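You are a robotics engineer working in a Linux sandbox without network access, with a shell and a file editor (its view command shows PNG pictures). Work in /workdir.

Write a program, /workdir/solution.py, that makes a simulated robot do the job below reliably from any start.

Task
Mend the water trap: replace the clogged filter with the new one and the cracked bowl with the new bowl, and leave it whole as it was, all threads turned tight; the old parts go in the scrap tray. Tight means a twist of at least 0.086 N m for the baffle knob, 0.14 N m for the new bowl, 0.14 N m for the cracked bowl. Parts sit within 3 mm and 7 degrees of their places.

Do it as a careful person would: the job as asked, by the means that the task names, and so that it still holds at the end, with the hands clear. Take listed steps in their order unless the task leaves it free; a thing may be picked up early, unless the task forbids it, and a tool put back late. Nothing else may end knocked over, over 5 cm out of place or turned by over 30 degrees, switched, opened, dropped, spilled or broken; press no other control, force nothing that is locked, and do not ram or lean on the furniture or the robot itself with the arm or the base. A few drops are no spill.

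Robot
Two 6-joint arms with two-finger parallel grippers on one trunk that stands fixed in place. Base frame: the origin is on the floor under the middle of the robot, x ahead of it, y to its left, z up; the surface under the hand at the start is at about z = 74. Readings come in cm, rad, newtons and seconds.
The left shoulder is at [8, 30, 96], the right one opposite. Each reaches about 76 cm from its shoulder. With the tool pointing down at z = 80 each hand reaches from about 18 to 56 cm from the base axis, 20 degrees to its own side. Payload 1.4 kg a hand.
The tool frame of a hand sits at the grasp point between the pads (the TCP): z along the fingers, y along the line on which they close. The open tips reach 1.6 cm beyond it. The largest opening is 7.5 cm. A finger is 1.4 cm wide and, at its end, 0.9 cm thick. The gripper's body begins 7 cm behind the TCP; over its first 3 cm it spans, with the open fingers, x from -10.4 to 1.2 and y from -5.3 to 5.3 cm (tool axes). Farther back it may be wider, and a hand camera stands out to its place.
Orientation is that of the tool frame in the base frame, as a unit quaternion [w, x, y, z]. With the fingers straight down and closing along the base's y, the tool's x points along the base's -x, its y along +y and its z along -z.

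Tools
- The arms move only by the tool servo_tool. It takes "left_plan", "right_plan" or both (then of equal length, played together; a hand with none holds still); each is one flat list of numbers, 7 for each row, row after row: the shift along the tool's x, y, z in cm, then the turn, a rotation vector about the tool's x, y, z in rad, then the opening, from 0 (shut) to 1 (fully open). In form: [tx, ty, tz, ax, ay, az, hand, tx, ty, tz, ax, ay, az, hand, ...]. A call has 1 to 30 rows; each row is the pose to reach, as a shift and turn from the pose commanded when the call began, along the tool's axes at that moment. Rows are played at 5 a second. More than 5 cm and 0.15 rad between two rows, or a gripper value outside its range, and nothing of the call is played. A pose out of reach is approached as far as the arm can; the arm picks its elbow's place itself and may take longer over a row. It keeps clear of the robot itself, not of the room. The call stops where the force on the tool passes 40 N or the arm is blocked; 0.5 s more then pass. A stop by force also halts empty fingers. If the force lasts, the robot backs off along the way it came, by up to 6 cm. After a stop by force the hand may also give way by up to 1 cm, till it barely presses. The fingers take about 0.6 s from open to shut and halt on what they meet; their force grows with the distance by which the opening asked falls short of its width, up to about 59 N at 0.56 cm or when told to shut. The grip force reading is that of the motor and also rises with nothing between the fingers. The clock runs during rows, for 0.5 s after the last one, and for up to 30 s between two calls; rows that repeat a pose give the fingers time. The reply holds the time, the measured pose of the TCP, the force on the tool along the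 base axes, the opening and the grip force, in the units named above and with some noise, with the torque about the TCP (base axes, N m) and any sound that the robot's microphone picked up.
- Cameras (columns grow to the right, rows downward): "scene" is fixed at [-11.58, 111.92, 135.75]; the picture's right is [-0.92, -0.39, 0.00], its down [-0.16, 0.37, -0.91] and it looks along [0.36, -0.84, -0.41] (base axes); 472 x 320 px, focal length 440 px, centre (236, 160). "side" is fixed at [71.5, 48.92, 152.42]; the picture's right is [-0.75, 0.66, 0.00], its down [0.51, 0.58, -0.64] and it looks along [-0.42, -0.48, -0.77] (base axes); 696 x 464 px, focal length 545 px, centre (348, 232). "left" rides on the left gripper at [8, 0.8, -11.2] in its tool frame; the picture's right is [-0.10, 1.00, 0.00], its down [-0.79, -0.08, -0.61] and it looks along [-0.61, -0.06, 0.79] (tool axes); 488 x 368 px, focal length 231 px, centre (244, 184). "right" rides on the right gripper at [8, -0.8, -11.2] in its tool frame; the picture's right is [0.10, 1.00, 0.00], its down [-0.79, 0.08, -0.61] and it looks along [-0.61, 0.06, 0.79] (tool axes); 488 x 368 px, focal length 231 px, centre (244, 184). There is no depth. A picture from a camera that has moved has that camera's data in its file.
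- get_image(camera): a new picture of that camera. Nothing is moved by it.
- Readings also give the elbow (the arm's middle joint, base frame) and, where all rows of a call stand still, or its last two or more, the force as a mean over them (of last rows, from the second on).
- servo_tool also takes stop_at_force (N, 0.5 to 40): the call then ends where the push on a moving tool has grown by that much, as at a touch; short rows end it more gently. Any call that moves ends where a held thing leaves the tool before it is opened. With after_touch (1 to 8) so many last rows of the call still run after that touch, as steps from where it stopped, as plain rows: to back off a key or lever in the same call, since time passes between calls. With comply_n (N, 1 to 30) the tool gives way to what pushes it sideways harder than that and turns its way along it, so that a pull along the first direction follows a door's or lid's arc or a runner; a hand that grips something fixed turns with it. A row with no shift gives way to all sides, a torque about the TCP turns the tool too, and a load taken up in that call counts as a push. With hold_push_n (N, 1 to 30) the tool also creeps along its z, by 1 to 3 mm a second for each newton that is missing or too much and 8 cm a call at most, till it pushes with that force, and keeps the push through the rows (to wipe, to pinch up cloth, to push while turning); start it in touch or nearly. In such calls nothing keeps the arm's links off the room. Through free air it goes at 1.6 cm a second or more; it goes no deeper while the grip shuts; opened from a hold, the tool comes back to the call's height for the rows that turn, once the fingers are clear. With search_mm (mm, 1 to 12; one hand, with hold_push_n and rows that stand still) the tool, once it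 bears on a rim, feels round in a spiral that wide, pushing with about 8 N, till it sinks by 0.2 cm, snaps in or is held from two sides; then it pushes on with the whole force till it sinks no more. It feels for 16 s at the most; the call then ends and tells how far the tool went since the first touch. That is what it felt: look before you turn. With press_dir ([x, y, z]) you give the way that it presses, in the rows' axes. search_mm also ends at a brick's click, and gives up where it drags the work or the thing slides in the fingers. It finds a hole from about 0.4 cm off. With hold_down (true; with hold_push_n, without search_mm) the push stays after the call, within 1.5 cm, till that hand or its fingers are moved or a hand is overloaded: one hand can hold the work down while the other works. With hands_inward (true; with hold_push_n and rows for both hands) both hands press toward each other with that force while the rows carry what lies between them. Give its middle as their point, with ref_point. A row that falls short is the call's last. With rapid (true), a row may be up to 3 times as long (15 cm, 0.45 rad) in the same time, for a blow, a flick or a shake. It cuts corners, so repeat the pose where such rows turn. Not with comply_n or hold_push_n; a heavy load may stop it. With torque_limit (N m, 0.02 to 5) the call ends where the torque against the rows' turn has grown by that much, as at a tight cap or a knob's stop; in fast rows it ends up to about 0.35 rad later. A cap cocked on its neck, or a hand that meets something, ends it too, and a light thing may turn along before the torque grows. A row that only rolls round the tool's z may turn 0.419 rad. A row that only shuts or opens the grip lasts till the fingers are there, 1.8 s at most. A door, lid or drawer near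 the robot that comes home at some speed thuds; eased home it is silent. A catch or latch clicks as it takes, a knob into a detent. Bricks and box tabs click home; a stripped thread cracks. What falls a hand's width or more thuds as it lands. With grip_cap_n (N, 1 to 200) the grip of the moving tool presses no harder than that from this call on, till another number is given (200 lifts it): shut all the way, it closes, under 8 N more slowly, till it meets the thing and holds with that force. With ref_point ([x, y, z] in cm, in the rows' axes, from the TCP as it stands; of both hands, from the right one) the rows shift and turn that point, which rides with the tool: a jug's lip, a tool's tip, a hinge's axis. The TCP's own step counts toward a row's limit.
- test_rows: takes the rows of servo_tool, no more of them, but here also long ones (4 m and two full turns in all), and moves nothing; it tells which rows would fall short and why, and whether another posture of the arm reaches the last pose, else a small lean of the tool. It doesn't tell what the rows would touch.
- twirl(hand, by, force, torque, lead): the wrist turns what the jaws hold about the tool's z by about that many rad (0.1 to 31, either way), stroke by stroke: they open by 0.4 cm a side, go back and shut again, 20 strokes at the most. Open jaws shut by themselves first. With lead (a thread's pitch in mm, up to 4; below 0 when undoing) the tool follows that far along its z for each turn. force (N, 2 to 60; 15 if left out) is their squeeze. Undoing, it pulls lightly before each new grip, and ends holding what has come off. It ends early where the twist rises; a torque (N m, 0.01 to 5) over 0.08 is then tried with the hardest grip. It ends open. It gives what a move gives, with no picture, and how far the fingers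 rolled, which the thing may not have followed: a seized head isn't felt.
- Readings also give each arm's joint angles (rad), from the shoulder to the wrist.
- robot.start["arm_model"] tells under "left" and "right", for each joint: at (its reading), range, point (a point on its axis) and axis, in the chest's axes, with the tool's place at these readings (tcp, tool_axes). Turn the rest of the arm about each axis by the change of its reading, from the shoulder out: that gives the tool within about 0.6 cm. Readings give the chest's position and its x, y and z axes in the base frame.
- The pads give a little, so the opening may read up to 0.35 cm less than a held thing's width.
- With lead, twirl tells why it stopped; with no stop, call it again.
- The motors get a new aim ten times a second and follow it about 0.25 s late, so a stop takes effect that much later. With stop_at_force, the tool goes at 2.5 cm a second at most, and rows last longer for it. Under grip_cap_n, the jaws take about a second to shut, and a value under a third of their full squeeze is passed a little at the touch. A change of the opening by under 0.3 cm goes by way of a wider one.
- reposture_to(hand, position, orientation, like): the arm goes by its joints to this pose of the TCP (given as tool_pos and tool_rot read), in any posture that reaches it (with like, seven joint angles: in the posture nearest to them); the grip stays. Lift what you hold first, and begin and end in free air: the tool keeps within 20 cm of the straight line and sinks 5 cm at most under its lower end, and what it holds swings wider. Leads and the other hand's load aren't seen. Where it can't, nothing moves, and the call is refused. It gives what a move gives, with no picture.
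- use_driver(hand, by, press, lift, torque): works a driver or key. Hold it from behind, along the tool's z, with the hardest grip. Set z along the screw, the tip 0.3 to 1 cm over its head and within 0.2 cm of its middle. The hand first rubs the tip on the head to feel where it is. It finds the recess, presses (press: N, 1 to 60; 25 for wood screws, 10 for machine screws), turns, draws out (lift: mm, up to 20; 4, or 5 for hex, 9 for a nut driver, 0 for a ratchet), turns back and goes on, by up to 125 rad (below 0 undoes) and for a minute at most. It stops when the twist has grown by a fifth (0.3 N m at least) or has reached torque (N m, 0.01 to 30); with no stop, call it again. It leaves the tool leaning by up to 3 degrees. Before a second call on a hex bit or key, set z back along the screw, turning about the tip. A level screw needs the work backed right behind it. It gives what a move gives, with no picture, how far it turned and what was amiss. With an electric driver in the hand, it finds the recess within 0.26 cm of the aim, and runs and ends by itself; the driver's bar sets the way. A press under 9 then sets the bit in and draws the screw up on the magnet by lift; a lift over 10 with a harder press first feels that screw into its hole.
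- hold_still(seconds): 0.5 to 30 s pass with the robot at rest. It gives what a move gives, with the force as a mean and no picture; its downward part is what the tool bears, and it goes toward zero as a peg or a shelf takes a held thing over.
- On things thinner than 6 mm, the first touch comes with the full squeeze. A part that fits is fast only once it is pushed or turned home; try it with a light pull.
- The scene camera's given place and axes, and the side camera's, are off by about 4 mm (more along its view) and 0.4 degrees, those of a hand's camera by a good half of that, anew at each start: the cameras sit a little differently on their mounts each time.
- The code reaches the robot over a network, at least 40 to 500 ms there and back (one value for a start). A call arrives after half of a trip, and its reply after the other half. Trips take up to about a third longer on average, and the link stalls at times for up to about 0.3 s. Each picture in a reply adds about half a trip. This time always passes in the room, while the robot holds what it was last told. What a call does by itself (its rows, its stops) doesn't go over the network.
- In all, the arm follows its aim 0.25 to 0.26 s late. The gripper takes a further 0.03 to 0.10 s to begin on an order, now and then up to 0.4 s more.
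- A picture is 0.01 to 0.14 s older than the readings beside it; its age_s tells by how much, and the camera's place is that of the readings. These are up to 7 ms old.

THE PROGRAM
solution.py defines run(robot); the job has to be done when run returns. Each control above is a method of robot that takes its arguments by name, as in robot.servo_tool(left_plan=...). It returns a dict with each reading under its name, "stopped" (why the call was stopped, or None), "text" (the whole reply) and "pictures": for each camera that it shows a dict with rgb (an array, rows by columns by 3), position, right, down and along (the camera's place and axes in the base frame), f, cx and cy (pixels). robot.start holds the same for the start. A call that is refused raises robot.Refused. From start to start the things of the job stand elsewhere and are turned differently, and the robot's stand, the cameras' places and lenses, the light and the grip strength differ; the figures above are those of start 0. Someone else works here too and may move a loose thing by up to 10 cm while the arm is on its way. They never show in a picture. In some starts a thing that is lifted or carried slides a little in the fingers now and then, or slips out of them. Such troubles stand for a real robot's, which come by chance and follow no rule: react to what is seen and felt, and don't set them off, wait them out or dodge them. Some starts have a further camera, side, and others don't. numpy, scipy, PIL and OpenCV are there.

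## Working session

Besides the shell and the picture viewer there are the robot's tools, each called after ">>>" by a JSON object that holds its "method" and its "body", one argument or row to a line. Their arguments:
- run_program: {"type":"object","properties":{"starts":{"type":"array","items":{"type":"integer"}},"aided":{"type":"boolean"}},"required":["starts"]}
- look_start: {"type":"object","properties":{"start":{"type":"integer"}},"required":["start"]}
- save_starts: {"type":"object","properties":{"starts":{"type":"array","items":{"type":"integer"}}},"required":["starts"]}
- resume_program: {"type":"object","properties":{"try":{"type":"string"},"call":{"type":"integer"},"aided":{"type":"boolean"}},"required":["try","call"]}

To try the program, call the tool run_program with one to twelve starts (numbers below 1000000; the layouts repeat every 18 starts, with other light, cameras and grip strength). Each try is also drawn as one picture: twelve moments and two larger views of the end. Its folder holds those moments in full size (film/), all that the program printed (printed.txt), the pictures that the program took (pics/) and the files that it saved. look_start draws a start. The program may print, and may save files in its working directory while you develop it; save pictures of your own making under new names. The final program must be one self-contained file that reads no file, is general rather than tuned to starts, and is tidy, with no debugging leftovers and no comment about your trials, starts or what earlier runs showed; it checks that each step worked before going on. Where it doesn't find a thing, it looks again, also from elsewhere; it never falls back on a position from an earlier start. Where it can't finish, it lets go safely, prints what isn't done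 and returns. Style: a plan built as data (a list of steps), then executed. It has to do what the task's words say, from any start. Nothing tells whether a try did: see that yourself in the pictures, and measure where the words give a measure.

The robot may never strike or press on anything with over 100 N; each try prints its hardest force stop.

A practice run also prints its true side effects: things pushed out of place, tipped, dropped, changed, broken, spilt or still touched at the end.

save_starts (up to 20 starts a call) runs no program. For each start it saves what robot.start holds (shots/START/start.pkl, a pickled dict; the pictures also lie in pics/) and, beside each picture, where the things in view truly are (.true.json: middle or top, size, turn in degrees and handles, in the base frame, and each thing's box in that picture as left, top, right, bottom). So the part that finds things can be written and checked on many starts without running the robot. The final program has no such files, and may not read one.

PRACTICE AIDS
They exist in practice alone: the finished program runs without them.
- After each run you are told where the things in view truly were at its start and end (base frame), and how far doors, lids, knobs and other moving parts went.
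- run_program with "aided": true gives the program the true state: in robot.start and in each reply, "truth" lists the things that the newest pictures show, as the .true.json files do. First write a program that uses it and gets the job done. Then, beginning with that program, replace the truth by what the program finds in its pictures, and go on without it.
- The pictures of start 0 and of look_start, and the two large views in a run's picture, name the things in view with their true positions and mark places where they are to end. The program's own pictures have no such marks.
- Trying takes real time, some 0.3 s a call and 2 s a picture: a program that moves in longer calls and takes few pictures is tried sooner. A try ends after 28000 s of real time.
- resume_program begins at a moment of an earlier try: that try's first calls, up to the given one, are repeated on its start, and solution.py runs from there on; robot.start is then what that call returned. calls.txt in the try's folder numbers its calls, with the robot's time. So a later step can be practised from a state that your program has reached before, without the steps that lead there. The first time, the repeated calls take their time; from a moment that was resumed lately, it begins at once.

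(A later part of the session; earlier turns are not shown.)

```bash
cd /workdir && cat src/35_shapes.py src/40_things.py
```

```text
# ---------------------------------------------------------------- shapes and their outlines

def outside(*gaps):
    """Signed distance from a box, given the distances from its faces along each axis."""
    return np.sqrt(sum(np.maximum(gap, 0.0) ** 2 for gap in gaps)) + np.minimum(functools.reduce(np.maximum, gaps), 0.0)


def box_distance(points, half):
    return outside(*(np.abs(points[..., k]) - reach for k, reach in enumerate(half)))


def ring_distance(points, pose, rings):
    """Signed distance from a stack of discs, each as wide as the wider of the two rings that bound it."""
    y = pose.local(points)
    r, h = np.hypot(y[..., 0], y[..., 1]), y[..., 2]
    gap = outside(r - max(radius for _, radius in rings), np.maximum(rings[0][0] - h, h - rings[-1][0]))
    near = gap < 2.0
    if near.any():
        r, h = r[near], h[near]
        gap[near] = np.min([outside(r - max(r0, r1), np.maximum(h0 - h, h - h1))
                            for (h0, r0), (h1, r1) in zip(rings, rings[1:]) if h1 > h0], 0)
    return gap


def ring_points(rings, count=12):
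    angles = np.arange(count) * 2 * np.pi / count
    return np.array([[r * np.cos(a), r * np.sin(a), h] for h, r in rings for a in angles])


@dataclass
class Outline:
    """Points on the edges that a thing shows; inward leads from each to the face with the given shade."""
    points: np.ndarray
    tangents: np.ndarray
    inward: np.ndarray
    shades: np.ndarray
    borders: np.ndarray

    def __getitem__(self, k):
        return Outline(*(column[k] for column in vars(self).values()))

    @staticmethod
    def joined(pieces):
        return Outline(*(np.concatenate([np.broadcast_to(piece[k], piece[0].shape[:1] + ((3,) if k < 3 else ()))
                                         for piece in pieces]) for k in range(5)))


SIGHT_STEPS = np.array([0.2, 0.4, 0.7, 1.0, 1.4, 1.9, 2.5, 3.2, 4.0, 5.0, 6.2, 7.5, 9.0, 10.5, 12.0])


def sight_lines(points, eye):
    return points[:, None] + unit(eye - points)[:, None] * SIGHT_STEPS[:, None]


class Round:
    """A solid of revolution. Each corner of its profile is a height, a radius and the next face's shade."""

    def __init__(self, *profile):
        self.corners = np.array([corner[:2] for corner in profile], float)
        self.shades = [corner[2] for corner in profile[:-1]]
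        self.ways = unit(np.diff(self.corners, axis=0))
        self.rings = [tuple(corner) for corner in self.corners[1:-1]]
        self.height, self.radius = self.corners.max(0)

    def outline(self, eye):
        """The edges seen from a point in the solid's own frame."""
        way = eye - EZ * self.height / 2
        seen = self.seen_from(round(angle_between(way, EZ) * 20) / 20, np.exp(round(np.log(norm(way)) * 8) / 8))
        R = turn(EZ * np.arctan2(eye[1], eye[0])).T
        return Outline(seen.points @ R, seen.tangents @ R, seen.inward @ R, seen.shades, seen.borders)

    @functools.lru_cache(maxsize=None)
    def seen_from(self, slant, distance):
        eye = distance * np.array([np.sin(slant), 0.0, np.cos(slant)]) + EZ * self.height / 2
        pieces = []

        def spokes(angles):
            return np.stack([np.cos(angles), np.sin(angles), 0 * angles], -1)

        for k, (h, r) in enumerate(self.corners):
            count = int(max(r * 30, 14)) if r else 0
            angles = np.arange(count) * 2 * np.pi / max(count, 1)
            out = spokes(angles)
            points = out * r + EZ * h
            faces = [(j, sign) for j, sign in ((k - 1, -1), (k, 1)) if 0 <= j < len(self.ways) and self.shades[j]]
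            shown = [(unit(eye - points) * (out * self.ways[j, 0] - EZ * self.ways[j, 1])).sum(1) for j, _ in faces]
            shades = [self.shades[j] for j, _ in faces]
            sharp = len(faces) == 2 and self.ways[k - 1] @ self.ways[k] < 0.5
            for n, (j, sign) in enumerate(faces):
                other = shown[1 - n] if len(faces) == 2 else np.full(count, -1.0)
                if "black" in shades and len(set(shades)) == 2:
                    keep, border = (other <= 0) | (shades[n] == "black"), np.ones(count, bool)
                else:
                    keep, border = (other <= 0) | sharp & (shown[n] > other), other < 0.1
                keep &= (shown[n] > 0) & (len(faces) == 2 or k in (0, len(self.ways)) or self.shades[j] == "pale")
                inward = sign * (out * self.ways[j, 1] + EZ * self.ways[j, 0])
                pieces.append((points[keep], np.cross(EZ, out[keep]), inward[keep], self.shades[j], border[keep]))
        for start, end, way, shade in zip(self.corners, self.corners[1:], self.ways, self.shades):
            if way[0] > 0.05 and shade:
                count = int(norm(end - start) / 0.22) + 1
                h, r = (start + (end - start) * (np.arange(count)[:, None] + 0.5) / count).T
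                cosine = (r + way[1] / way[0] * (eye[2] - h)) / max(eye[0], 1e-6)
                keep = np.abs(cosine) < 1
                for side in (1, -1):
                    out = spokes(side * np.arccos(cosine[keep]))
                    points = out * r[keep, None] + EZ * h[keep, None]
                    pieces.append((points, out * way[1] + EZ * way[0], way[1] * EZ - way[0] * out, shade, True))
        outline = Outline.joined(pieces)
        lines = sight_lines(outline.points, eye)
        if len(set(self.shades)) == 1:
            outline.borders = outline.borders & ~self.pierced(2 * outline.points[:, None] - lines, 0.15)
        return outline[~self.pierced(lines, 0.04)]

    def pierced(self, lines, depth):
        """Which of these lines run through the solid by at least this much."""
        radii = np.interp(lines[..., 2], *np.array(self.rings).T, left=0.0, right=0.0)
        return (np.hypot(lines[..., 0], lines[..., 1]) < radii - depth).any(1)


class Box:
    """An open box, known by its silhouette."""

    def __init__(self, half, heights, shade):
        self.half, (self.foot, self.height), self.shade, self.radius = half, heights, shade, half.min()

    def outline(self, eye):
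        pieces = []
        for axis, side in itertools.product((0, 1), (1, -1)):
            out, way = side * np.eye(3)[axis], np.eye(3)[1 - axis]
            length = self.half[1 - axis] - 0.8
            points = out * self.half[axis] + way * np.linspace(-length, length, int(4 * length))[:, None]
            height = self.height if eye @ out < self.half[axis] else self.foot
            pieces.append((points + EZ * height, way, -out, self.shade, True))
        return Outline.joined(pieces)


# ---------------------------------------------------------------- the things on the bench

@dataclass
class Kind:
    """How a part is gripped and where it belongs. Pinch counts from its foot, other heights from the board.

    On the trap its foot has to slip over an edge at each of the entries, rests at loose, and is home at seat.
    It is put there with the lean, give or take the leeway. Lying on its side, its axis falls by slope, and a
    grip with the righting lean can stand it up.
    """
    width: float
    pinch: float
    rise: float
    entries: tuple
    loose: float
    seat: float
    pitch: float = 0.0
    tight: float = 0.0
    force: float = 0.0
    lean: float = 0.3
    leeway: float = 0.35
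    slope: float = 0.0
    righting: float = 0.85


STUD_TOP = 7.5
BOWL = Kind(width=4.05, pinch=2.9, rise=6.0, entries=(8.0, 3.9), loose=3.4, seat=3.0,
            pitch=0.2, tight=0.14, force=22.0, lean=0.0, leeway=np.pi, slope=0.03)
KNOB = Kind(width=2.55, pinch=1.0, rise=4.0, entries=(STUD_TOP,), loose=7.2, seat=6.6,
            pitch=0.1, tight=0.086, force=35.0, righting=0.7)
FILTER = Kind(width=1.85, pinch=1.4, rise=4.5, entries=(STUD_TOP,), loose=4.2, seat=4.2)


def bowl_shape(wall, dome):
    return Round((0.0, 1.85, "black"), (0.0, 2.2, "black"), (1.0, 2.2, "black"), (1.12, 2.09, wall),
                 (5.2, 2.07, wall), (5.5, 1.97, dome), (5.8, 1.66, dome), (6.1, 1.1, dome),
                 (6.35, 0.36, "amber"), (7.15, 0.34, "amber"), (7.15, 0.0))


def filter_shape(side, end):
    return Round((0.0, 0.33, end), (0.0, 0.95, side), (2.4, 0.95, end), (2.4, 0.33))


BOSS_HEIGHT, BOSS_RADIUS = 0.37, 0.68
KNOB_SHAPE = Round((0.0, 0.3, "blue"), (0.0, BOSS_RADIUS, "blue"), (BOSS_HEIGHT, BOSS_RADIUS, "blue"),
                   (BOSS_HEIGHT, 1.26, "blue"), (1.39, 1.28, "blue"), (1.39, 0.31))
HEAD = Round((3.0, 0.0, None), (3.0, 1.76, "pale"), (3.88, 1.76, "pale"), (3.88, 1.46, "black"), (3.88, 1.1, None),
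             (4.2, 0.95, None), (4.2, 0.27, "amber"), (7.4, 0.28, "amber"), (STUD_TOP, 0.2, "amber"), (STUD_TOP, 0.0))
HEAD_RINGS = ((0.0, 4.0), (2.6, 4.0), (3.0, 2.8), (3.0, 1.8), (4.0, 1.8), (4.0, 1.0), (4.2, 1.0), (4.2, 0.3), (STUD_TOP, 0.3))
NEST_HALF = np.array([3.4, 3.4, 1.1])
TRAY_HALF = np.array([7.5, 5.5, 2.5])
TRAY_FLOOR = 0.4
LEAFLET_FOOT, LEAFLET_SLOPE = 18.0, 0.55
TABLE_SPAN = np.array([-32.0, 19.0])


@dataclass
class Part:
    """A thing on the bench, seen where a match has enough quality.

    Each of its marks catches the eye: a shade, its height and its radius (below 0 for a hole).
    """
    name: str
    shape: object
    enough: float
    marks: list = None
    kind: Kind = None
    pose: Pose = None
    last_place: np.ndarray = None
    may_have_tumbled: bool = False

    def lose(self, place):
        self.pose, self.last_place = None, place

    @property
    def middle(self):
        return self.pose.place(EZ * self.shape.height / 2)

    @property
    def upright(self):
        return self.pose.axis[2] > 0.95

    @property
    def lying(self):
        return abs(self.pose.axis[2]) < 0.7


class Bench:
    """What is known of the things in the world, and how far points are from them."""

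    def __init__(self):
        self.head = Part("trap head", HEAD, 0.35)
        self.tray = Part("scrap tray", Box(TRAY_HALF[:2] + 0.06, (0.55, 2.4), "red"), 0.48, [("red", 1.2, 5.0)])
        self.parts = {part.name: part for part in (
            Part("cracked bowl", bowl_shape("smoky", "amber"), 0.38, [("amber", 5.0, 2.0)], BOWL),
            Part("baffle knob", KNOB_SHAPE, 0.45, [("blue", 0.9, 1.3)], KNOB),
            Part("clogged filter", filter_shape("brown", "brown"), 0.42, [("brown", 1.2, 1.0)], FILTER),
            Part("new filter", filter_shape("pale", "white"), 0.55, [("white", 2.4, -0.4), ("white", 1.5, 0.9)], FILTER),
            Part("new bowl", bowl_shape("clear", "clear"), 0.38, [("amber", 6.7, 0.4), ("black", 0.5, 1.8)], BOWL))}

    @property
    def trap(self):
        return self.head.pose.p

    def in_tray(self, point, margin=0.0):
        return self.tray.pose is not None and bool(np.all(np.abs(self.tray.pose.local(point)[:2]) < TRAY_HALF[:2] - margin))

    def on_trap(self, part, pose=None):
        pose = pose or part.pose
        return pose is not None and self.head.pose is not None and norm((pose.p - self.trap)[:2]) < 0.8 and pose.p[2] > 2.5

    def loose_things(self):
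        """The things that someone may have moved."""
        parts = [part for part in self.parts.values() if part.pose is not None and not self.on_trap(part)]
        return [self.tray] + [part for part in parts if not self.in_tray(part.middle)]

    def level(self, point, part=None):
        """The height of what a thing at this place would stand on."""
        if part is self.parts["cracked bowl"] and self.head.pose is None:
            return BOWL.seat
        if self.in_tray(point) and part is not self.tray:
            return self.tray.pose.p[2] + TRAY_FLOOR
        return 0.0 if np.all(np.abs(point[:2]) < BOARD_HALF) else TABLE_Z

    def resting(self, part, pose):
        """The nearest pose in which a part stands or lies on what is under it."""
        middle = pose.place(EZ * part.shape.height / 2)
        if part is self.tray:
            return Pose(at_height(middle, self.level(middle, part)), turn(EZ * np.arctan2(pose.R[1, 0], pose.R[0, 0])))
        if self.on_trap(part, pose):
            return along(middle - EZ * part.shape.height / 2)
        if abs(pose.axis[2]) > 0.7:
            axis, height = unit(pose.axis * EZ), part.shape.height / 2
        else:
            axis = unit(unit(at_height(pose.axis, 0.0)) - EZ * part.kind.slope)
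            height = part.shape.radius - 2.6 * part.kind.slope
        return along(at_height(middle, self.level(middle, part) + height) - axis * part.shape.height / 2, axis)

    def tips(self, without=None):
        """The tops of things; the thin ones could pass between the points that stand for a hand."""
        return [part.pose.place(EZ * part.shape.rings[-1][0]) for part in (self.head, *self.parts.values())
                if part.pose is not None and part is not without]

    def floor_gap(self, points):
        """How high points are over the floor that lies under them or close beside."""
        floor = np.where(np.all(np.abs(points[..., :2]) < BOARD_HALF + 0.65, -1), 0.0, TABLE_Z)
        if self.tray.pose is not None:
            in_tray = np.all(np.abs(self.tray.pose.local(points)[..., :2]) < TRAY_HALF[:2], -1)
            floor = np.where(in_tray, self.tray.pose.p[2] + TRAY_FLOOR, floor)
        return points[..., 2] - floor

    def gap(self, points, without=None):
        gaps = [LEAFLET_FOOT + LEAFLET_SLOPE * points[..., 2] - points[..., 0]]
        if self.head.pose is not None and without is not self.head:
            gaps.append(box_distance(points - self.trap, NEST_HALF))
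            gaps.append(ring_distance(points, along(self.trap), HEAD_RINGS))
        if self.tray.pose is not None and without is not self.tray:
            y = self.tray.pose.local(points)
            gaps.append(outside(np.abs(box_distance(y, TRAY_HALF[:2]) + 0.2) - 0.2, y[..., 2] - TRAY_HALF[2]))
        gaps += [ring_distance(points, part.pose, part.shape.rings) for part in self.parts.values()
                 if part.pose is not None and part is not without]
        return np.min(gaps, 0)


# ---------------------------------------------------------------- grips

PINCH = np.array([-0.15, 0.0, 0.85])
SPINS = np.arange(24) * np.pi / 12
# Leans are against the part's axis; the larger ones serve for parts that lie or stand on their heads.
LEANS = np.array([0.0, 0.3, 0.55, 0.7, 0.85, -0.3, -0.55, -0.75, -0.88,
                  1.2, np.pi / 2, 1.87, 2.27, -1.27, -np.pi / 2, -1.95, -2.3])
# Slices through a finger from the tip back: z, how far it reaches along -x, and its thickness.
FINGER_SLICES = ((1.6, 0.7, 0.6), (1.25, 1.25, 0.7), (0.3, 2.4, 0.8), (-0.6, 4.4, 0.9), (-1.5, 6.2, 1.1),
                 (-2.3, 6.6, 1.4), (-3.3, 7.4, 2.0), (-4.2, 8.6, 2.5), (-5.2, 10.2, 3.0))
FINGER_POINTS = np.array([[x, y, z] for z, back, thick in FINGER_SLICES for y in (0.0, thick / 2, thick)
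                          for x in np.linspace(0.55, -back, int(back / 1.2) + 2)])
BODY_POINTS = np.array([*itertools.product(np.linspace(-10.8, 1.6, 7), np.linspace(-6.0, 6.0, 7), [-6.4]),
                        *itertools.product((-8.8, -7.3, -5.8), (-2.4, -0.8, 0.8, 2.4), [-4.2]),
                        *itertools.product((-11.0, -4.4, 2.0), (-6.5, 0.0, 6.5), (-10.5,)),
                        *itertools.product((-10.0, 1.0), (-4.0, 4.0), (-15.0, -20.0)),
                        *[[x, y, z] for x, z in ((5.8, -11.8), (10.0, -9.4), (11.5, -11.7)) for y in (-2.6, 0.0, 2.6)]])
BODY_BOXES = (((-4.6, 0.0, -13.4), (6.2, 6.0, 7.0)), ((6.5, 0.0, -12.8), (5.0, 2.6, 3.0)))
SIGHT_RAYS = np.array([[u, v, 1.0] for u in (-0.9, -0.45, 0.0, 0.45, 0.9) for v in (-0.7, -0.45, -0.2)])


@dataclass
class Manner:
    """A way to go for a part: the jaws wider than it by spare, so far from other things, and at most so much higher than usual."""
    spare: float
    margin: float
    higher: float
    cost: float
    cant: float = 0.0


MANNERS = (Manner(2.2, 0.3, 0.35, 0.0), Manner(1.3, 0.1, 0.65, 2.5),
           Manner(1.8, 0.2, 0.65, 1.0, 0.12), Manner(1.8, 0.2, 0.65, 1.0, -0.12))


def hand_points(opening):
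    finger = FINGER_POINTS + EY * opening / 2
    return np.vstack([finger, finger * [1, -1, 1], BODY_POINTS])


def reversed_at(pose, height):
    """The pose of a round part turned end for end about the point at this height on its axis."""
    return along(pose.place(EZ * 2 * height), -pose.axis)


def grip(kind, spin, lean, cant=0.0):
    """The tool in the frame of the part that it pinches; canted jaws square the part up as they shut."""
    R = hand_pose(np.zeros(3), spin, lean).R @ turn(EX * cant)
    return Pose(EZ * kind.pinch - R @ PINCH, R)


def clearance(bench, tools, opening, without):
    """How far the hand is from the nearest thing in each of these poses."""
    tips = tools.inverse().place(bench.tips(without))
    gaps = [box_distance(tips - centre, half) - 0.3 for centre, half in BODY_BOXES]
    return np.hstack([bench.gap(tools.place(hand_points(opening)), without), *gaps]).min(-1)


def ease_of(arm, bench, tools, opening, rise, without=None, margin=0.3):
    """How well the hand can come down to each of these poses and go up again; -inf where it cannot."""
    merit = np.full(len(tools.p), -np.inf)
    k = np.nonzero((np.abs(tools.R[:, 2, 1]) < 0.15) & (tools.axis[:, 2] < -0.6))[0]
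    k = k[bench.floor_gap(tools[k].place(hand_points(opening))).min(-1) > 0.08]
    if not len(k):
        return merit
    tools = tools[k]
    gap = np.min([clearance(bench, tools.moved(EZ * h), opening, without) for h in (0.0, rise / 2, rise)], 0)
    room = np.minimum(arm.room(tools), arm.room(tools.moved(EZ * rise)))
    camera = tools @ arm.mount
    rays = SIGHT_RAYS @ transposed(camera.R)
    ground = camera.p[:, None] + rays * camera.p[:, None, 2:] / np.maximum(-rays[..., 2:], 0.3)
    sight = (np.all(np.abs(ground[..., :2]) < BOARD_HALF - 1, -1) & (rays[..., 2] < -0.3)).mean(1)
    good = ramp(gap, 0.0, 1.2) + ramp(room, 0.0, 0.2) + ramp(sight, 0.0, 0.5) - 1.5 * ramp(room, 0.05, 0.0)
    merit[k] = np.where((gap > margin) & (room > margin / 10), good, -np.inf)
    return merit


def pinched(part, inside):
    """The pose of a round part in the hand, squared up by the pads and spun so that its y is the tool's."""
    axis, half = unit(inside.axis * [1, 0, 1]), part.shape.height / 2
    return Pose(inside.place(EZ * half) - axis * half, np.column_stack([np.cross(EY, axis), EY, axis]))


def sight_of(arm, bench, part, middle, tools):
    """How well the camera sees a part from each of these poses, from 0 to 1: past other things, and from above."""
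    eyes = (tools @ arm.mount).p
    free = bench.gap(middle + (eyes - middle)[:, None] * np.linspace(0.2, 1.0, 12)[:, None], part).min(-1)
    return ramp(free, -0.3, 0.7) * ramp(unit(eyes - middle)[:, 2], -0.4, 0.6)


def grasps(arm, bench, part, pose, manner):
    """All grips of this manner on a part with this pose, and their merits by lean and spin."""
    kind = part.kind
    opening = kind.width + manner.spare
    tools = pose @ batch([grip(kind, spin, lean, manner.cant) for lean in LEANS for spin in SPINS])
    low = bench.floor_gap(tools.place(hand_points(opening))).min(-1)
    tools = tools.moved(EZ * np.clip(0.22 - low, 0.0, manner.higher if pose.axis[2] > -0.7 else 0.9)[:, None])
    merit = ease_of(arm, bench, tools, opening, kind.rise, part, manner.margin) - manner.cost
    k = np.isfinite(merit)
    for height in (0.0, 0.7 * kind.rise) * bool(k.any()):
        merit[k] -= 2 * (1 - sight_of(arm, bench, part, pose.place(EZ * part.shape.height / 2), tools[k].moved(EZ * height)))
    return tools, merit.reshape(len(LEANS), -1)


def placings(arm, bench, part, site, inside, held=False):
    """The best tool pose that brings a part with this pose in the hand to a site, and its merit.

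    On the bench it may be set down a little tipped; once it is held, any way that gets it down will do.
    """
    kind, tips = part.kind, np.zeros(1)
    if not bench.on_trap(part, site):
        tips = np.array([0.0, 0.25, -0.25] + [0.6, -0.6, 1.1, -1.1] * held)
    stands = site @ batch([Pose(np.zeros(3), turn(EZ * spin) @ turn(EY * tip)) for tip in tips for spin in SPINS])
    lowest = stands.place(ring_points(part.shape.rings, len(SPINS)))[..., 2].min(-1)
    tools = stands.moved(EZ * (lowest[0] - lowest)[:, None]) @ inside.inverse()
    drop = np.clip(0.13 - bench.floor_gap(tools.place(hand_points(kind.width + 1.6))).min(-1), 0.0, 1.5 if held else 0.1)
    tools = tools.moved(EZ * drop[:, None])
    merit = ease_of(arm, bench, tools, kind.width + 1.6, kind.rise, part, 0.1 if held else 0.3)
    merit -= 40 * np.repeat(tips, len(SPINS)) ** 2 + 3 * drop + 0.1 * np.abs(wrap(yaw_of(tools) - arm.yaw))
    return tools[merit.argmax()], merit.max()
```

```bash
cd /workdir && cat src/50_sight.py
```

```text
# ---------------------------------------------------------------- finding things in pictures

# How well a pixel has a shade, from the logarithms of its lightness, red and blue against the mat's.
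SHADES = {
    "amber": lambda light, red, blue: ramp(blue, -0.25, -0.5) * ramp(red, 0.65, 0.45),
    "blue": lambda light, red, blue: ramp(blue - red, 0.12, 0.3),
    "red": lambda light, red, blue: ramp(red, 0.33, 0.5) * ramp(blue, -0.55, -0.35),
    "black": lambda light, red, blue: ramp(light, -0.3, -0.8),
    "brown": lambda light, red, blue: ramp(light, 0.5, 0.1) * ramp(red - blue, 0.06, 0.2) * ramp(red, 0.85, 0.65),
    "smoky": lambda light, red, blue: ramp(red - blue, -0.05, 0.12) * ramp(red, 0.75, 0.55),
    "white": lambda light, red, blue: ramp(light, 0.1, 1.3) * ramp(np.abs(red - blue), 0.35, 0.2),
    "pale": lambda light, red, blue: ramp(light, -1.0, -0.6) * ramp(np.abs(red - blue), 0.35, 0.2),
    "clear": lambda light, red, blue: ramp(light, -1.0, -0.6) * ramp(blue - red, -0.12, 0.03) * ramp(blue - red, 0.5, 0.3),
}
SHADE_NAMES = np.array(sorted(SHADES))
RARE_SHADES = np.isin(SHADE_NAMES, ["red", "blue"])
# The light comes from above, so a part that lies shows white where it was pale, and pale where it was white.
SHADES_LYING = np.searchsorted(SHADE_NAMES, [{"white": "pale", "pale": "white"}.get(name, name) for name in SHADE_NAMES])
STANDING = np.array([3.0, 3.0, 0.12, 0.012, 0.012, 0.012])
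LYING = np.array([3.0, 3.0, 0.12, 0.03, 0.03, 1.0])
MOUNTED = np.array([1.0, 1.0, 1.0, 0.02, 0.02, 0.02])
PINCHED = np.array([0.5, 0.06, 0.5, 0.015, 0.2, 0.015])
SUNK = np.array([0.05, 0.05, 0.5, 0.015, 0.015, 0.015])
ACROSS = np.array([0.3, 0.3, 0.003, 0.002, 0.002, 0.002])


def lattice(*spans):
    """All shifts within (reach, step) along each of the given directions."""
    rows = [np.outer(np.arange(-round(reach / step), round(reach / step) + 1) * step, way) for way, reach, step in spans]
    return np.array([sum(row) for row in itertools.product(*rows)])


def around(reach, step):
    return lattice((EX, reach, step), (EY, reach, step))


@dataclass
class Match:
    """A pose for a thing, how well the pictures bear it out, and the share of its outline that is in view."""
    pose: Pose = None
    quality: float = 0.0
    shown: float = 0.0

    @property
    def worth(self):
        return self.quality * min(self.shown / 0.6, 1.0)


class Sight:
    """Lays the outlines of things on one view."""

    def __init__(self, view, mat, bench, load=None):
        self.view, self.bench, self.load = view, bench, load
        self.sharp = np.log(view.rgb + 25)
        plain = cv2.medianBlur(view.rgb.astype(np.uint8), 3).astype(np.float32)
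        self.plain = np.log(cv2.morphologyEx(plain, cv2.MORPH_OPEN, np.ones((3, 3), np.uint8)) + 25)
        raw, rel = np.log(plain + 6), np.log((plain + 6) / (mat + 6)).astype(np.float32)
        light = rel.mean(-1)
        tints = [rel[..., k] - rel[..., 1] for k in (0, 2)]
        glare = (light > 0.75) & (np.abs(raw[..., 0] - raw[..., 2]) < np.abs(tints[0] - tints[1]))
        tints = [np.where(glare, raw[..., k] - raw[..., 1], tint) for k, tint in zip((0, 2), tints)]
        self.shades = np.stack([SHADES[name](light, *tints) for name in SHADE_NAMES], -1)

    def layer(self, shade):
        return self.shades[..., np.searchsorted(SHADE_NAMES, shade)]

    def in_view(self, points):
        """Whether points are in the picture and not behind the own fingers."""
        view = self.view
        uv, hand = view.pixels(points), view.tool.local(points)
        between = (np.abs(hand[..., 1]) < view.opening / 2 + 0.15) & (hand[..., 2] > -5.0) & (np.abs(hand[..., 0]) < 4.0)
        return view.shows(uv) | between & view.frames(uv)

    def edges(self, part, pose, every=1):
        """The outline of a part that nothing hides, in the world, with its normals in the picture."""
        view = self.view
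        whole = part.shape.outline(pose.local(view.pose.p))[::every]
        points = pose.place(whole.points)
        uv = view.pixels(points)
        normals = unit(view.pixels(points + 0.01 * whole.tangents @ pose.R.T) - uv)[:, ::-1] * [1, -1]
        normals *= -np.sign(((view.pixels(points + 0.01 * whole.inward @ pose.R.T) - uv) * normals).sum(1))[:, None]
        lines = sight_lines(points, view.pose.p)
        clear = self.bench.gap(lines, part).min(1) > -0.05
        if self.load and self.load[0] is not part:
            clear &= ring_distance(lines, self.load[1], self.load[0].shape.rings).min(1) > 0.1
        shades = np.searchsorted(SHADE_NAMES, whole.shades)
        edges = Outline(points, normals, whole.inward, shades if abs(pose.axis[2]) > 0.6 else SHADES_LYING[shades], whole.borders)
        return edges[clear], max(len(points), 1)

    def shown(self, part, pose):
        edges, count = self.edges(part, pose, 4)
        return self.in_view(edges.points).sum() / count

    def scores(self, part, pose, shifts):
        """How well the outline lies on the picture at each of these shifts of a pose."""
        edges, count = self.edges(part, pose, 2)
        points = edges.points + shifts[:, None]
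        uv, seen = self.view.pixels(points), self.in_view(points)
        inner, outer = uv - 2.0 * edges.tangents, uv + 2.0 * edges.tangents
        step = np.sqrt((self.view.pick(self.plain, inner) - self.view.pick(self.plain, outer)) ** 2 @ np.ones(3))
        shade = self.view.pick(self.shades, inner, edges.shades)
        drop = edges.borders * (shade - self.view.pick(self.shades, outer, edges.shades))
        return ((np.tanh(step / 0.3) * shade + 0.5 * drop) * seen).sum(1) / np.maximum(seen.sum(1), 0.6 * count)

    def measure(self, part, pose, pivot, reach):
        """How far the picture's edges lie from an outline, and how that changes as it moves, turns or swells."""
        view = self.view
        edges, count = self.edges(part, pose)
        edges = edges[self.in_view(edges.points)]
        uv, normals = view.pixels(edges.points), edges.tangents
        image, rising = (self.layer(part.shape.shade), -1) if part is self.bench.tray else (self.sharp, 0)
        found, strength = view.edges(image, uv, normals, reach, rising)
        moves = [np.broadcast_to(way, edges.points.shape) for way in np.eye(3)]
        moves += [np.cross(way, edges.points - pivot) for way in np.eye(3)]
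        J = np.stack([((view.pixels(edges.points + 1e-3 * move) - uv) * normals).sum(1) * 1e3 for move in moves]
                     + [1.0 * edges.borders], 1)
        inner, outer = (ramp(view.pick(self.shades, uv + way * normals, edges.shades), 0.1, 0.6) for way in (-2.0, 3.5))
        shade = inner * (1 - outer * edges.borders * RARE_SHADES[edges.shades])
        self.last = edges  # DEV
        return found, J, strength * (np.abs(found) < reach - 0.1), shade, edges.borders, np.full(len(uv), 1 / count)

    def spots(self, shade, height, radius):
        """Pixels at which a mark may be, the likeliest first."""
        view = self.view
        image = self.layer(shade)
        uv = np.stack(np.meshgrid(*(np.arange(n) + 0.5 for n in image.shape[::-1])), -1)[::2, ::2]
        places = view.on_level(uv, height)
        size = abs(radius) * view.f / np.maximum(view.pose.local(places)[..., 2], 1.0)
        scales = abs(radius) * view.f / np.array([45.0, 30.0, 20.0, 13.0])
        if radius < 0:
            filled = [cv2.morphologyEx(image, cv2.MORPH_CLOSE, np.ones((int(3 * s) | 1,) * 2, np.uint8)) for s in scales]
            blobs = [cv2.blur((full - image) * full, (3, 3)) for full in filled]
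        else:
            image = image * (view.hidden == 0)
            blobs = [cv2.blur(image, (int(1.6 * s) | 1,) * 2) - cv2.blur(image, (int(3.6 * s) | 1,) * 2) for s in scales]
        blobs = np.choose(np.abs(np.log(size[..., None] / scales)).argmin(-1), [blob[::2, ::2] for blob in blobs])
        blobs *= (TABLE_SPAN[0] < places[..., 0]) & (places[..., 0] < TABLE_SPAN[1]) & (size > 0.8 * scales[0]) & view.shows(uv)
        found = []
        while len(found) < 8 and blobs.max() > 0.06:
            k = np.unravel_index(blobs.argmax(), blobs.shape)
            found.append(uv[k])
            blobs[np.linalg.norm(uv - uv[k], axis=-1) < max(2.5 * size[k], 12)] = 0.0
        return found

    def proposals(self, part, lying):
        """Rough poses for a part that stands or lies anywhere in the view, with their scores."""
        view, bench = self.view, self.bench
        for shade, height, radius in part.marks:
            above = part.shape.radius if lying else height
            for uv in self.spots(shade, above, radius):
                floor = bench.level(view.on_level(uv, above), part)
                at = view.on_level(uv, floor + above)
                if lying:
                    guesses = [along(at - heading(angle) * height, heading(angle)) for angle in SPINS[::2]]
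                else:
                    guesses = [Pose(at_height(at, floor), turn(EZ * angle)) for angle in SPINS[:1 if part.kind else 12]]
                yield rough([self], part, guesses, around(0.3 + 0.45 * abs(radius), 0.18 if part.kind else 0.4))

    def recheck(self, part, pose, reach):
        """The match for a part that rests within reach of a pose."""
        pose = self.bench.resting(part, pose)
        return match([self], part, [pose], around(reach, 0.14), STANDING if part.kind and abs(pose.axis[2]) > 0.7 else LYING)

    def right_way_round(self, knob, pose):
        """This pose of the knob or the reversed one, whichever has its boss where the picture has it."""
        poses = [pose, reversed_at(pose, (BOSS_HEIGHT + knob.shape.height) / 2)]
        facing, averted = sorted(poses, key=lambda way: way.axis @ (self.view.pose.p - pose.p))
        edges = self.edges(knob, facing)[0]
        edges = edges[np.abs(np.hypot(*facing.local(edges.points).T[:2]) - BOSS_RADIUS) < 0.1]
        if len(edges.points) < 12:
            return pose
        found, strength = self.view.edges(self.sharp, self.view.pixels(edges.points), edges.tangents, 1.5, 0)
        LOG('   boss %.3f' % np.median(strength * (np.abs(found) < 1.4)), 'facing' if facing is pose else 'averted')  # DEV
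        return facing if np.median(strength * (np.abs(found) < 1.4)) > 0.055 else averted

    def across(self, part, pose):
        """The match for a part that may have shifted a little across the line of sight."""
        ray = along(np.zeros(3), pose.place(EZ * part.shape.height / 2) - self.view.pose.p).R
        return match([self], part, [pose], lattice((ray[:, 0], 0.24, 0.08), (ray[:, 1], 0.24, 0.08)), ACROSS, ray)


def rough(sights, part, guesses, shifts):
    """The best of the guessed poses, each moved by each of the shifts, and its score."""
    scores = np.mean([[sight.scores(part, guess, shifts) for guess in guesses] for sight in sights], 0)
    guess, shift = np.unravel_index(scores.argmax(), scores.shape)
    return guesses[guess].moved(shifts[shift]), scores.max()


def refine(sights, part, pose, spread, axes=np.eye(3)):
    """Lays a part's outline on the edges in the pictures. The spread along these axes holds it near the pose."""
    half = Pose(EZ * part.shape.height / 2, np.eye(3))
    middle = prior = pose @ half
    weights, swell = np.diag(1 / np.r_[spread, 0.3]) @ block_diag(axes.T, axes.T, 1.0), 0.0
    for reach in (3.0, 2.0, 1.5, 1.5):
        found, J, strength, shade, borders, share = map(np.concatenate, zip(
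            *(sight.measure(part, middle @ half.inverse(), middle.p, reach) for sight in sights)))
        if len(found) < 15:
            return Match()
        trust = ramp(strength, 0.02, 0.1) * np.where(borders, 1.0, 0.4) * 300 * share
        off, step = np.r_[prior.gap_to(middle), 0.0], np.r_[np.zeros(6), swell]
        for _ in range(5):
            w = trust / (1 + ((found - J @ step) / (0.35 * reach)) ** 2)
            step = np.linalg.solve((J.T * w) @ J + weights.T @ weights, (J.T * w) @ found - weights.T @ weights @ off)
        middle, swell = middle.nudged(step[:6]), step[6]
    hit, say = ramp(strength, 0.02, 0.06) * ramp(np.abs(found - J @ step), 1.1, 0.6), np.where(borders, 1.0, 0.3)
    sights[0].fit = (hit, shade)  # DEV
    return Match(middle @ half.inverse(), np.average(hit, weights=say) * np.average(shade, weights=say), share.sum())


def match(sights, part, guesses, shifts, spread, axes=np.eye(3)):
    pose, score = rough(sights, part, guesses, shifts)
    return refine(sights, part, pose, spread, axes) if score > 0.1 else Match()


def support(sights, part, pose):
    """How much these sights speak for or against a part near a pose, and the pose that the best one gives."""
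    votes = []
    for sight in sights:
        weight = ramp(sight.shown(part, pose), 0.3, 0.8) * min(25.0 / norm(pose.p - sight.view.pose.p), 1.0) ** 2
        if weight > 0.1:
            found = sight.recheck(part, pose, 0.5 if sight.view.fixed else 0.9)
            votes.append((weight * (found.quality - part.enough), found.pose or pose))
    return sum(vote for vote, _ in votes), max(votes, key=lambda vote: vote[0], default=(0.0, pose))[1]


def best_place(sights, part, postures=(False, True)):
    """How much these sights speak for the likeliest place of a part, and its pose there."""
    best = (0.0, None)
    best_place.all = []  # DEV
    for lying in postures:
        proposals = [(score, pose, sight) for sight in sights for pose, score in sight.proposals(part, lying)]
        matches = [sight.recheck(part, pose, 0.15) for _, pose, sight in sorted(proposals, key=lambda p: -p[0])[:16]]
        poses = []
        for found in sorted(matches, key=lambda found: -found.worth):
            if found.worth > 0.7 * part.enough and all(norm(found.pose.p - pose.p) > 0.6 for pose in poses):
                if not part.kind or sights[0].bench.gap(found.pose.place([EZ * part.shape.height / 2]), part)[0] > 0.3:
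                    poses.append(found.pose)
        votes = [support(sights, part, pose) for pose in poses[:5]]
        best_place.all += [(v[0], lying, v[1]) for v in votes]  # DEV
        best = max([best] + votes, key=lambda vote: vote[0])
        if best[0] > 0.25 or not part.kind:
            break
    return best
```

```bash
cd /workdir && cat src/55_watch.py
```

```text
# ---------------------------------------------------------------- moving and looking

PARKING = np.array([22.0, 42.0, 98.0])
MID_AIR = np.array([36.0, 18.0, 97.0])
SURVEY = (((40.0, 2.0, 90.0), 0.0), ((40.0, 8.0, 90.0), -0.9), ((31.0, 7.0, 93.0), 0.2),
          ((43.0, 14.0, 91.0), 0.5), ((42.0, 28.0, 92.0), -0.6), ((29.0, 27.0, 95.0), 0.1),
          ((28.0, 20.0, 92.0), 1.2), ((27.0, 12.0, 92.0), -1.4))
SURVEY_SHIFTS = (((0.0, 0.0, 0.0), 0.0), ((-3.0, 9.0, 0.0), 0.6), ((7.0, 7.0, -1.0), -0.5))
HEAD_TOP = np.array([[r * np.cos(a), r * np.sin(a), 2.9] for r in np.arange(2.0, 2.8, 0.15) for a in np.arange(0, 6.28, 0.07)])


@dataclass
class Hold:
    """A part in a hand: its pose there, how the hand's camera first saw it, and whether it has slid since."""
    arm: Arm
    part: Part
    inside: Pose
    seen: Match
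    slid: bool = False

    @property
    def pose(self):
        return self.arm.pose @ self.inside


class Mover:
    """Both arms at the bench, one at work and the other waiting at the side."""

    def __init__(self, robot):
        self.arms = [Arm(robot, name, (43.0, 0.0, 75.0)) for name in ("right", "left")]
        self.bench = Bench()
        self.held = None
        self.grips_tried = []
        for arm in self.arms:
            arm.mount = fit_mount(View(robot.start["pictures"][arm.name]), arm.side)[0]

    def travel(self, arm, goal, opening=None):
        """Takes one hand to a pose in free air, clear of all things."""
        for other in self.arms:
            if other is not arm and not other.parked:
                self.park(other)
        arm.parked = False
        self.swing_over(arm, goal, opening)

    def park(self, arm):
        self.swing_over(arm, hand_pose(PARKING * [1, arm.side, 1] - arm.calibration.board, 0.0))
        arm.parked = True

    def swing_over(self, arm, goal, opening=None):
        """Moves a hand in one arch or, where that is not clear, by way of the free air over the bench."""
        if arm.room(goal) < 0:
            raise Trouble(f"the {arm.name} arm does not reach {np.round(goal.p, 1)}")
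        if clearance(self.bench, batch([arm.pose]), max(arm.width, opening or 0.0), None)[0] < 1.0:
            LOG('CRAMPED', arm.pose.p)  # DEV
            arm.go(self.raised(arm, arm.pose, 0.0, 3.0), speed=7.0)
        if not any(self.arch_to(arm, goal, opening, 0.3) for _ in range(2)):
            self.arch_to(arm, hand_pose(MID_AIR * [1, arm.side, 1] - arm.calibration.board, -0.4 * arm.side), opening, 1.5)
            if not self.arch_to(arm, goal, opening, 1.2):
                raise Trouble(f"the {arm.name} hand finds no clear way to {np.round(goal.p, 1)}")

    def arch_to(self, arm, goal, opening, daring):
        """Takes the lowest arch that is clear, giving up so much of the usual distance at most. False where none is."""
        points, end = hand_points(max(arm.width, opening or 0.0)), arm.joints_for(goal)
        if self.held and self.held.arm is arm:
            points, opening = np.vstack([points, self.held.inside.place(ring_points(self.held.part.shape.rings))]), None
        ways = []
        for lift in (0.0, 0.07, 0.15, 0.25, 0.4):
            path = arm.arch(end, lift)
            swept = batch([arm.calibration.predict(q, arm.way)[0] for q in path]).place(points)
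            gap, room = np.minimum(self.bench.gap(swept), self.bench.floor_gap(swept)).min(-1), arm.chain.room(path)
            short = min(gap.min() - min(gap[0] - 0.15, gap[-1] - 0.15, 2.3), 25 * (room.min() - min(room[0], 0.02, room[-1])) + 0.1)
            ways.append((min(short, 0.0), path))
            if short >= 0:
                break
        short, path = max(ways, key=lambda way: way[0])
        LOG('travel', arm.name, goal.p, 'yaw %.1f' % yaw_of(goal), 'lift', len(ways), 'short %.2f' % short)  # DEV
        if short < -daring:
            return False
        there = arm.follow(path, opening=opening)
        if arm.stopped:
            raise Trouble(f"the {arm.name} arm was stopped on its way: {arm.stopped}")
        return there

    def glide_to(self, arm, goal, speed=7.0):
        if not arm.go(goal, speed=speed):
            raise Trouble(f"the {arm.name} hand was stopped near {np.round(goal.p, 1)}: {arm.stopped}")

    @staticmethod
    def raised(arm, tool, least, most):
        """The pose that lies as far over a tool pose, within these bounds, as the arm reaches with ease."""
        poses = batch([tool.moved(EZ * rise) for rise in np.linspace(least, max(least, most), 7)])
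        return poses[max(int(np.cumprod(arm.room(poses) > 0.03).sum()) - 1, 0)]


class Watcher(Mover):
    """Keeps what is known of the bench up to date with the hands' cameras."""

    def sight(self, arm, view):
        load = (self.held.part, view.tool @ self.held.inside) if self.held and self.held.arm is arm else None
        return Sight(view, np.median(arm.mat_colours, 0), self.bench, load)

    def look(self, arm):
        return self.sight(arm, arm.look())

    def survey(self, arm, shift, swivel):
        """Looks over one side of the table, and ties the arm's world frame to the board."""
        views = []
        for k, (place, yaw) in enumerate(SURVEY):
            goal = hand_pose(np.add(place, shift) * [1, arm.side, 1] - arm.calibration.board, (yaw + swivel) * arm.side)
            if arm.room(goal) > 0.01:
                self.travel(arm, goal, FULL_OPENING)
                views.append(arm.look())
            fixed = [view for view in views if view.fixed]
            if fixed and k in (2, len(SURVEY) - 1):
                offset = board_offset(fixed, 1 if arm.anchored else 7)
                arm.calibration.board += offset
                arm.anchored = True
                for view in views:
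                    view.pose, view.tool = view.pose.moved(-offset), view.tool.moved(-offset)
        for other in self.arms:
            if not other.mat_colours:
                other.calibration.board = arm.calibration.board.copy()
        return [self.sight(arm, view) for view in views] if arm.anchored else []

    def find(self, parts):
        """Looks over the whole table, from ever other places, till these parts are found."""
        for shift, swivel in SURVEY_SHIFTS:
            sights = [sight for arm in sorted(self.arms, key=lambda arm: arm.parked) for sight in self.survey(arm, shift, swivel)]
            if all(arm.anchored for arm in self.arms):
                parts = [part for part in parts if not self.spot(part, sights)]
            if not parts:
                return
        raise Trouble("not found: " + ", ".join(part.name for part in parts))

    def spot(self, part, sights, least=0.05, postures=(False, True)):
        """Takes the pose of a part from the place that these sights speak for. False where there is none."""
        if self.bench.head.pose is None and part.name == "cracked bowl":
            postures = (False,)
        votes, pose = best_place(sights, part, postures)
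        LOG('spot', part.name, '%.2f' % votes, pose and (pose.p, pose.axis), pose and ERR(self, part, pose))  # DEV
        if votes < least:
            return False
        part.pose, part.may_have_tumbled = self.bench.resting(part, pose), True
        if self.bench.head.pose is None and part.name == "cracked bowl":
            self.bench.head.pose = along(at_height(pose.p, 0.0))
        return True

    def view_from_two_sides(self, point, height):
        """Two sights of a place from a hand that hovers over it, turned far apart."""
        best = (-np.inf,)
        for arm in [self.held.arm] if self.held else self.arms:
            offsets = np.vstack([np.zeros(3), *(unit(at_height(arm.shoulder - point, 0.0)) * d for d in (-8, -4, 4, 8, 14))])
            offsets, yaws = map(np.array, zip(*itertools.product(offsets, arm.bearing(point) + np.linspace(-2, 2, 17))))
            tools = batch([hand_pose(at_height(point, height) + offset, yaw) for offset, yaw in zip(offsets, yaws)])
            merit = ease_of(arm, self.bench, tools, FULL_OPENING, 0.0, margin=1.0) - 0.25 * np.linalg.norm(offsets, axis=1)
            pairs = merit + merit[:, None] + 1.5 * np.minimum(np.abs(yaws - yaws[:, None]), 2.0) - 1.5 * arm.parked
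            pairs -= 0.05 * np.abs(wrap(yaws - arm.yaw))[:, None]
            if pairs.max() > best[0]:
                best = (pairs.max(), arm, tools[np.array(np.unravel_index(pairs.argmax(), pairs.shape))])
        if len(best) == 1:
            return []
        sights, arm = [], best[1]
        for k in range(2):
            self.travel(arm, best[2][k], FULL_OPENING)
            sights.append(self.look(arm))
        return sights

    def search(self, part):
        """Finds a part that is not where it was: near its last place, else anywhere."""
        bench = self.bench
        if part.pose is not None:
            part.lose(part.middle)
        LOG('search', part.name, part.last_place)  # DEV
        place, part.last_place = part.last_place, None
        if place is not None:
            sights = self.view_from_two_sides(place, 14.5)
            near_trap = part.kind and norm((place - bench.trap)[:2]) < 3.0
            if sights and (near_trap and self.gauge(part, sights) or self.spot(part, sights, 0.12)):
                return
        self.find([part])

    def locate(self, part):
        if part.pose is None and not (self.held and self.held.part is part):
            self.search(part)

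    def confirm(self, part, sight, reach):
        """Refines the pose of a part that is about where it was. False where it is not seen there."""
        found = sight.recheck(part, part.pose, reach)
        LOG('   confirm', part.name, 'q %.2f shown %.2f' % (found.quality, found.shown), found.pose and (found.pose.p - part.pose.p, ERR(self, part, found.pose)))  # DEV
        if found.quality < (0.55 if part.lying else 0.85) * part.enough or found.shown < 0.25:
            return False
        if part.kind is KNOB and part.may_have_tumbled:
            found.pose, part.may_have_tumbled = sight.right_way_round(part, found.pose), False
        ray = unit(sight.view.pose.p - part.middle)
        nearer = ray @ (found.pose.place(EZ * part.shape.height / 2) - part.middle)
        found.pose = found.pose.moved(-ray * nearer * ramp(ray[2], 0.6, 0.35))  # a flat view tells little of the distance
        rest = self.bench.resting(part, found.pose)
        part.pose = Pose(at_height(rest.p, part.pose.p[2]), rest.R) if self.bench.on_trap(part) else rest
        return True

    def notice(self, sight, but=None):
        """Whether a loose thing shows somewhere else than it was."""
        moved = False
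        for part in self.bench.loose_things():
            if part is not but and part.pose is not None and support([sight], part, part.pose)[0] <= 0:
                before = part.pose
                if self.spot(part, [sight], 0.12, (False,)) and norm(part.pose.p - before.p) > 0.8:
                    LOG('NOTICED', part.name, before.p, part.pose.p)  # DEV
                    moved = True
        return moved

    def gauge(self, part, sights):
        """Measures where on the trap's stud a part sits. False where it is not seen there."""
        kind, bench = part.kind, self.bench
        low, high = (kind.seat - 0.15, kind.entries[-1] + 0.3) if kind else (0.0, 0.0)
        shifts = lattice((EX, 0.39, 0.13), (EY, 0.39, 0.13), (EZ, (high - low) / 2, 0.15))
        found = match(sights, part, [along(at_height(bench.trap, (low + high) / 2))], shifts, MOUNTED if kind else STANDING)
        LOG('   gauge', part.name, 'q %.2f shown %.2f' % (found.quality, found.shown), found.pose and (found.pose.p - bench.trap, found.pose.axis[:2], ERR(self, part, found.pose)))  # DEV
        if found.quality < 0.75 * part.enough or found.shown < 0.5:
            return False
        axis = found.pose.place(EZ * (part.shape.height / 2 if kind else STUD_TOP - 1.0))
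        part.pose = along(at_height(axis, found.pose.p[2]))
        bench.head.pose = along(at_height(axis, 0.0))
        return True

    def inspect(self, part):
        """Looks at what is uppermost on the trap from two sides. False where that is not this part."""
        top = part.kind.loose + part.shape.height if part.kind else STUD_TOP
        sights = self.view_from_two_sides(self.bench.trap, max(top, STUD_TOP) + 3.4)
        for sight in sights:
            self.notice(sight, part)
        return bool(sights) and self.gauge(part, sights)

    def note_hold(self, arm, part, pose, sight):
        """Notes that a hand has a part with this pose, and how that looks from its camera."""
        inward, seen = sight.view.tool.inverse(), sight.across(part, pose)
        self.held = Hold(arm, part, pinched(part, inward @ pose), Match(inward @ (seen.pose or pose), seen.quality))
        part.lose(pose.p)

    def check_grip(self):
        """Notes where the held part has slipped out of the fingers."""
        held = self.held
        if held and held.arm.width < 0.45 * held.part.kind.width:
            self.held = None
            held.part.lose(held.arm.pose.p)
            raise Trouble(f"the {held.part.name} slipped out of the fingers")

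    def sits_still(self, sight):
        """Whether the held part sits in the fingers as it did; where not, its new pose is taken."""
        self.check_grip()
        held, tool = self.held, sight.view.tool
        part, before = held.part, tool @ held.seen.pose
        same = sight.across(part, before)
        LOG('   in hand', part.name, 'q %.2f of %.2f' % (same.quality, held.seen.quality), same.pose and 'shift %.2f' % norm(same.pose.p - before.p), 'err', ERR(self, part, tool @ held.inside), 'w %.2f' % held.arm.width)  # DEV
        if same.quality > 0.45 * held.seen.quality and norm(same.pose.p - before.p) < 0.09:
            return True
        sunk = match([sight], part, [before], lattice((EZ, 1.4, 0.1)) - EZ * 0.8, SUNK)
        tips = [tool @ Pose(PINCH - R @ PINCH, R) @ held.inside for R in (turn(EY * a) for a in np.arange(-4, 5) * 0.13)]
        shifts = lattice((tool.R[:, 0], 1.0, 0.17), (tool.R[:, 2], 1.5, 0.17)) - EZ * 0.5
        tipped = match([sight], part, tips, shifts, PINCHED, tool.R)
        found = tipped if tipped.quality > sunk.quality + 0.12 else sunk
        LOG('SLID?', part.name, 'sunk %.2f tipped %.2f' % (sunk.quality, tipped.quality), found.pose and (before.gap_to(found.pose), ERR(self, part, found.pose)))  # DEV
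        if found.quality < max(0.5 * part.enough, same.quality - 0.1):
            return True
        self.note_hold(held.arm, part, found.pose, sight)
        self.held.slid = True
        return False

    def head_follows(self, before, after):
        """Whether the trap's head has risen from one sight to the next."""
        points, (part, pose) = self.bench.trap + HEAD_TOP, after.load
        clear = ring_distance(sight_lines(points, after.view.pose.p), pose, part.shape.rings).min(1) > 0.3
        for sight, rise in ((before, 0.0), (after, 0.0), (after, 0.6)):
            clear &= sight.view.shows(sight.view.pixels(points + EZ * rise))
        if clear.sum() < 30:
            return False
        patch = before.view.sample(before.sharp, before.view.pixels(points[clear]))
        shifts = lattice((EZ, 0.7, 0.05), (after.view.pose.R[:, 0], 0.15, 0.05)) + EZ * 0.5
        misfit = np.abs(after.view.sample(after.sharp, after.view.pixels(points[clear] + shifts[:, None])) - patch).mean((1, 2))
        LOG('   head', clear.sum(), shifts[misfit.argmin()], 'risen %.3f still %.3f' % (misfit[shifts[:, 2] > 0.22].min(), misfit[shifts[:, 2] < 0.22].min()), 'rise', after.view.tool.p - before.view.tool.p, ERR(self, self.bench.head, self.bench.head.pose))  # DEV
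        return shifts[misfit.argmin(), 2] > 0.22
```

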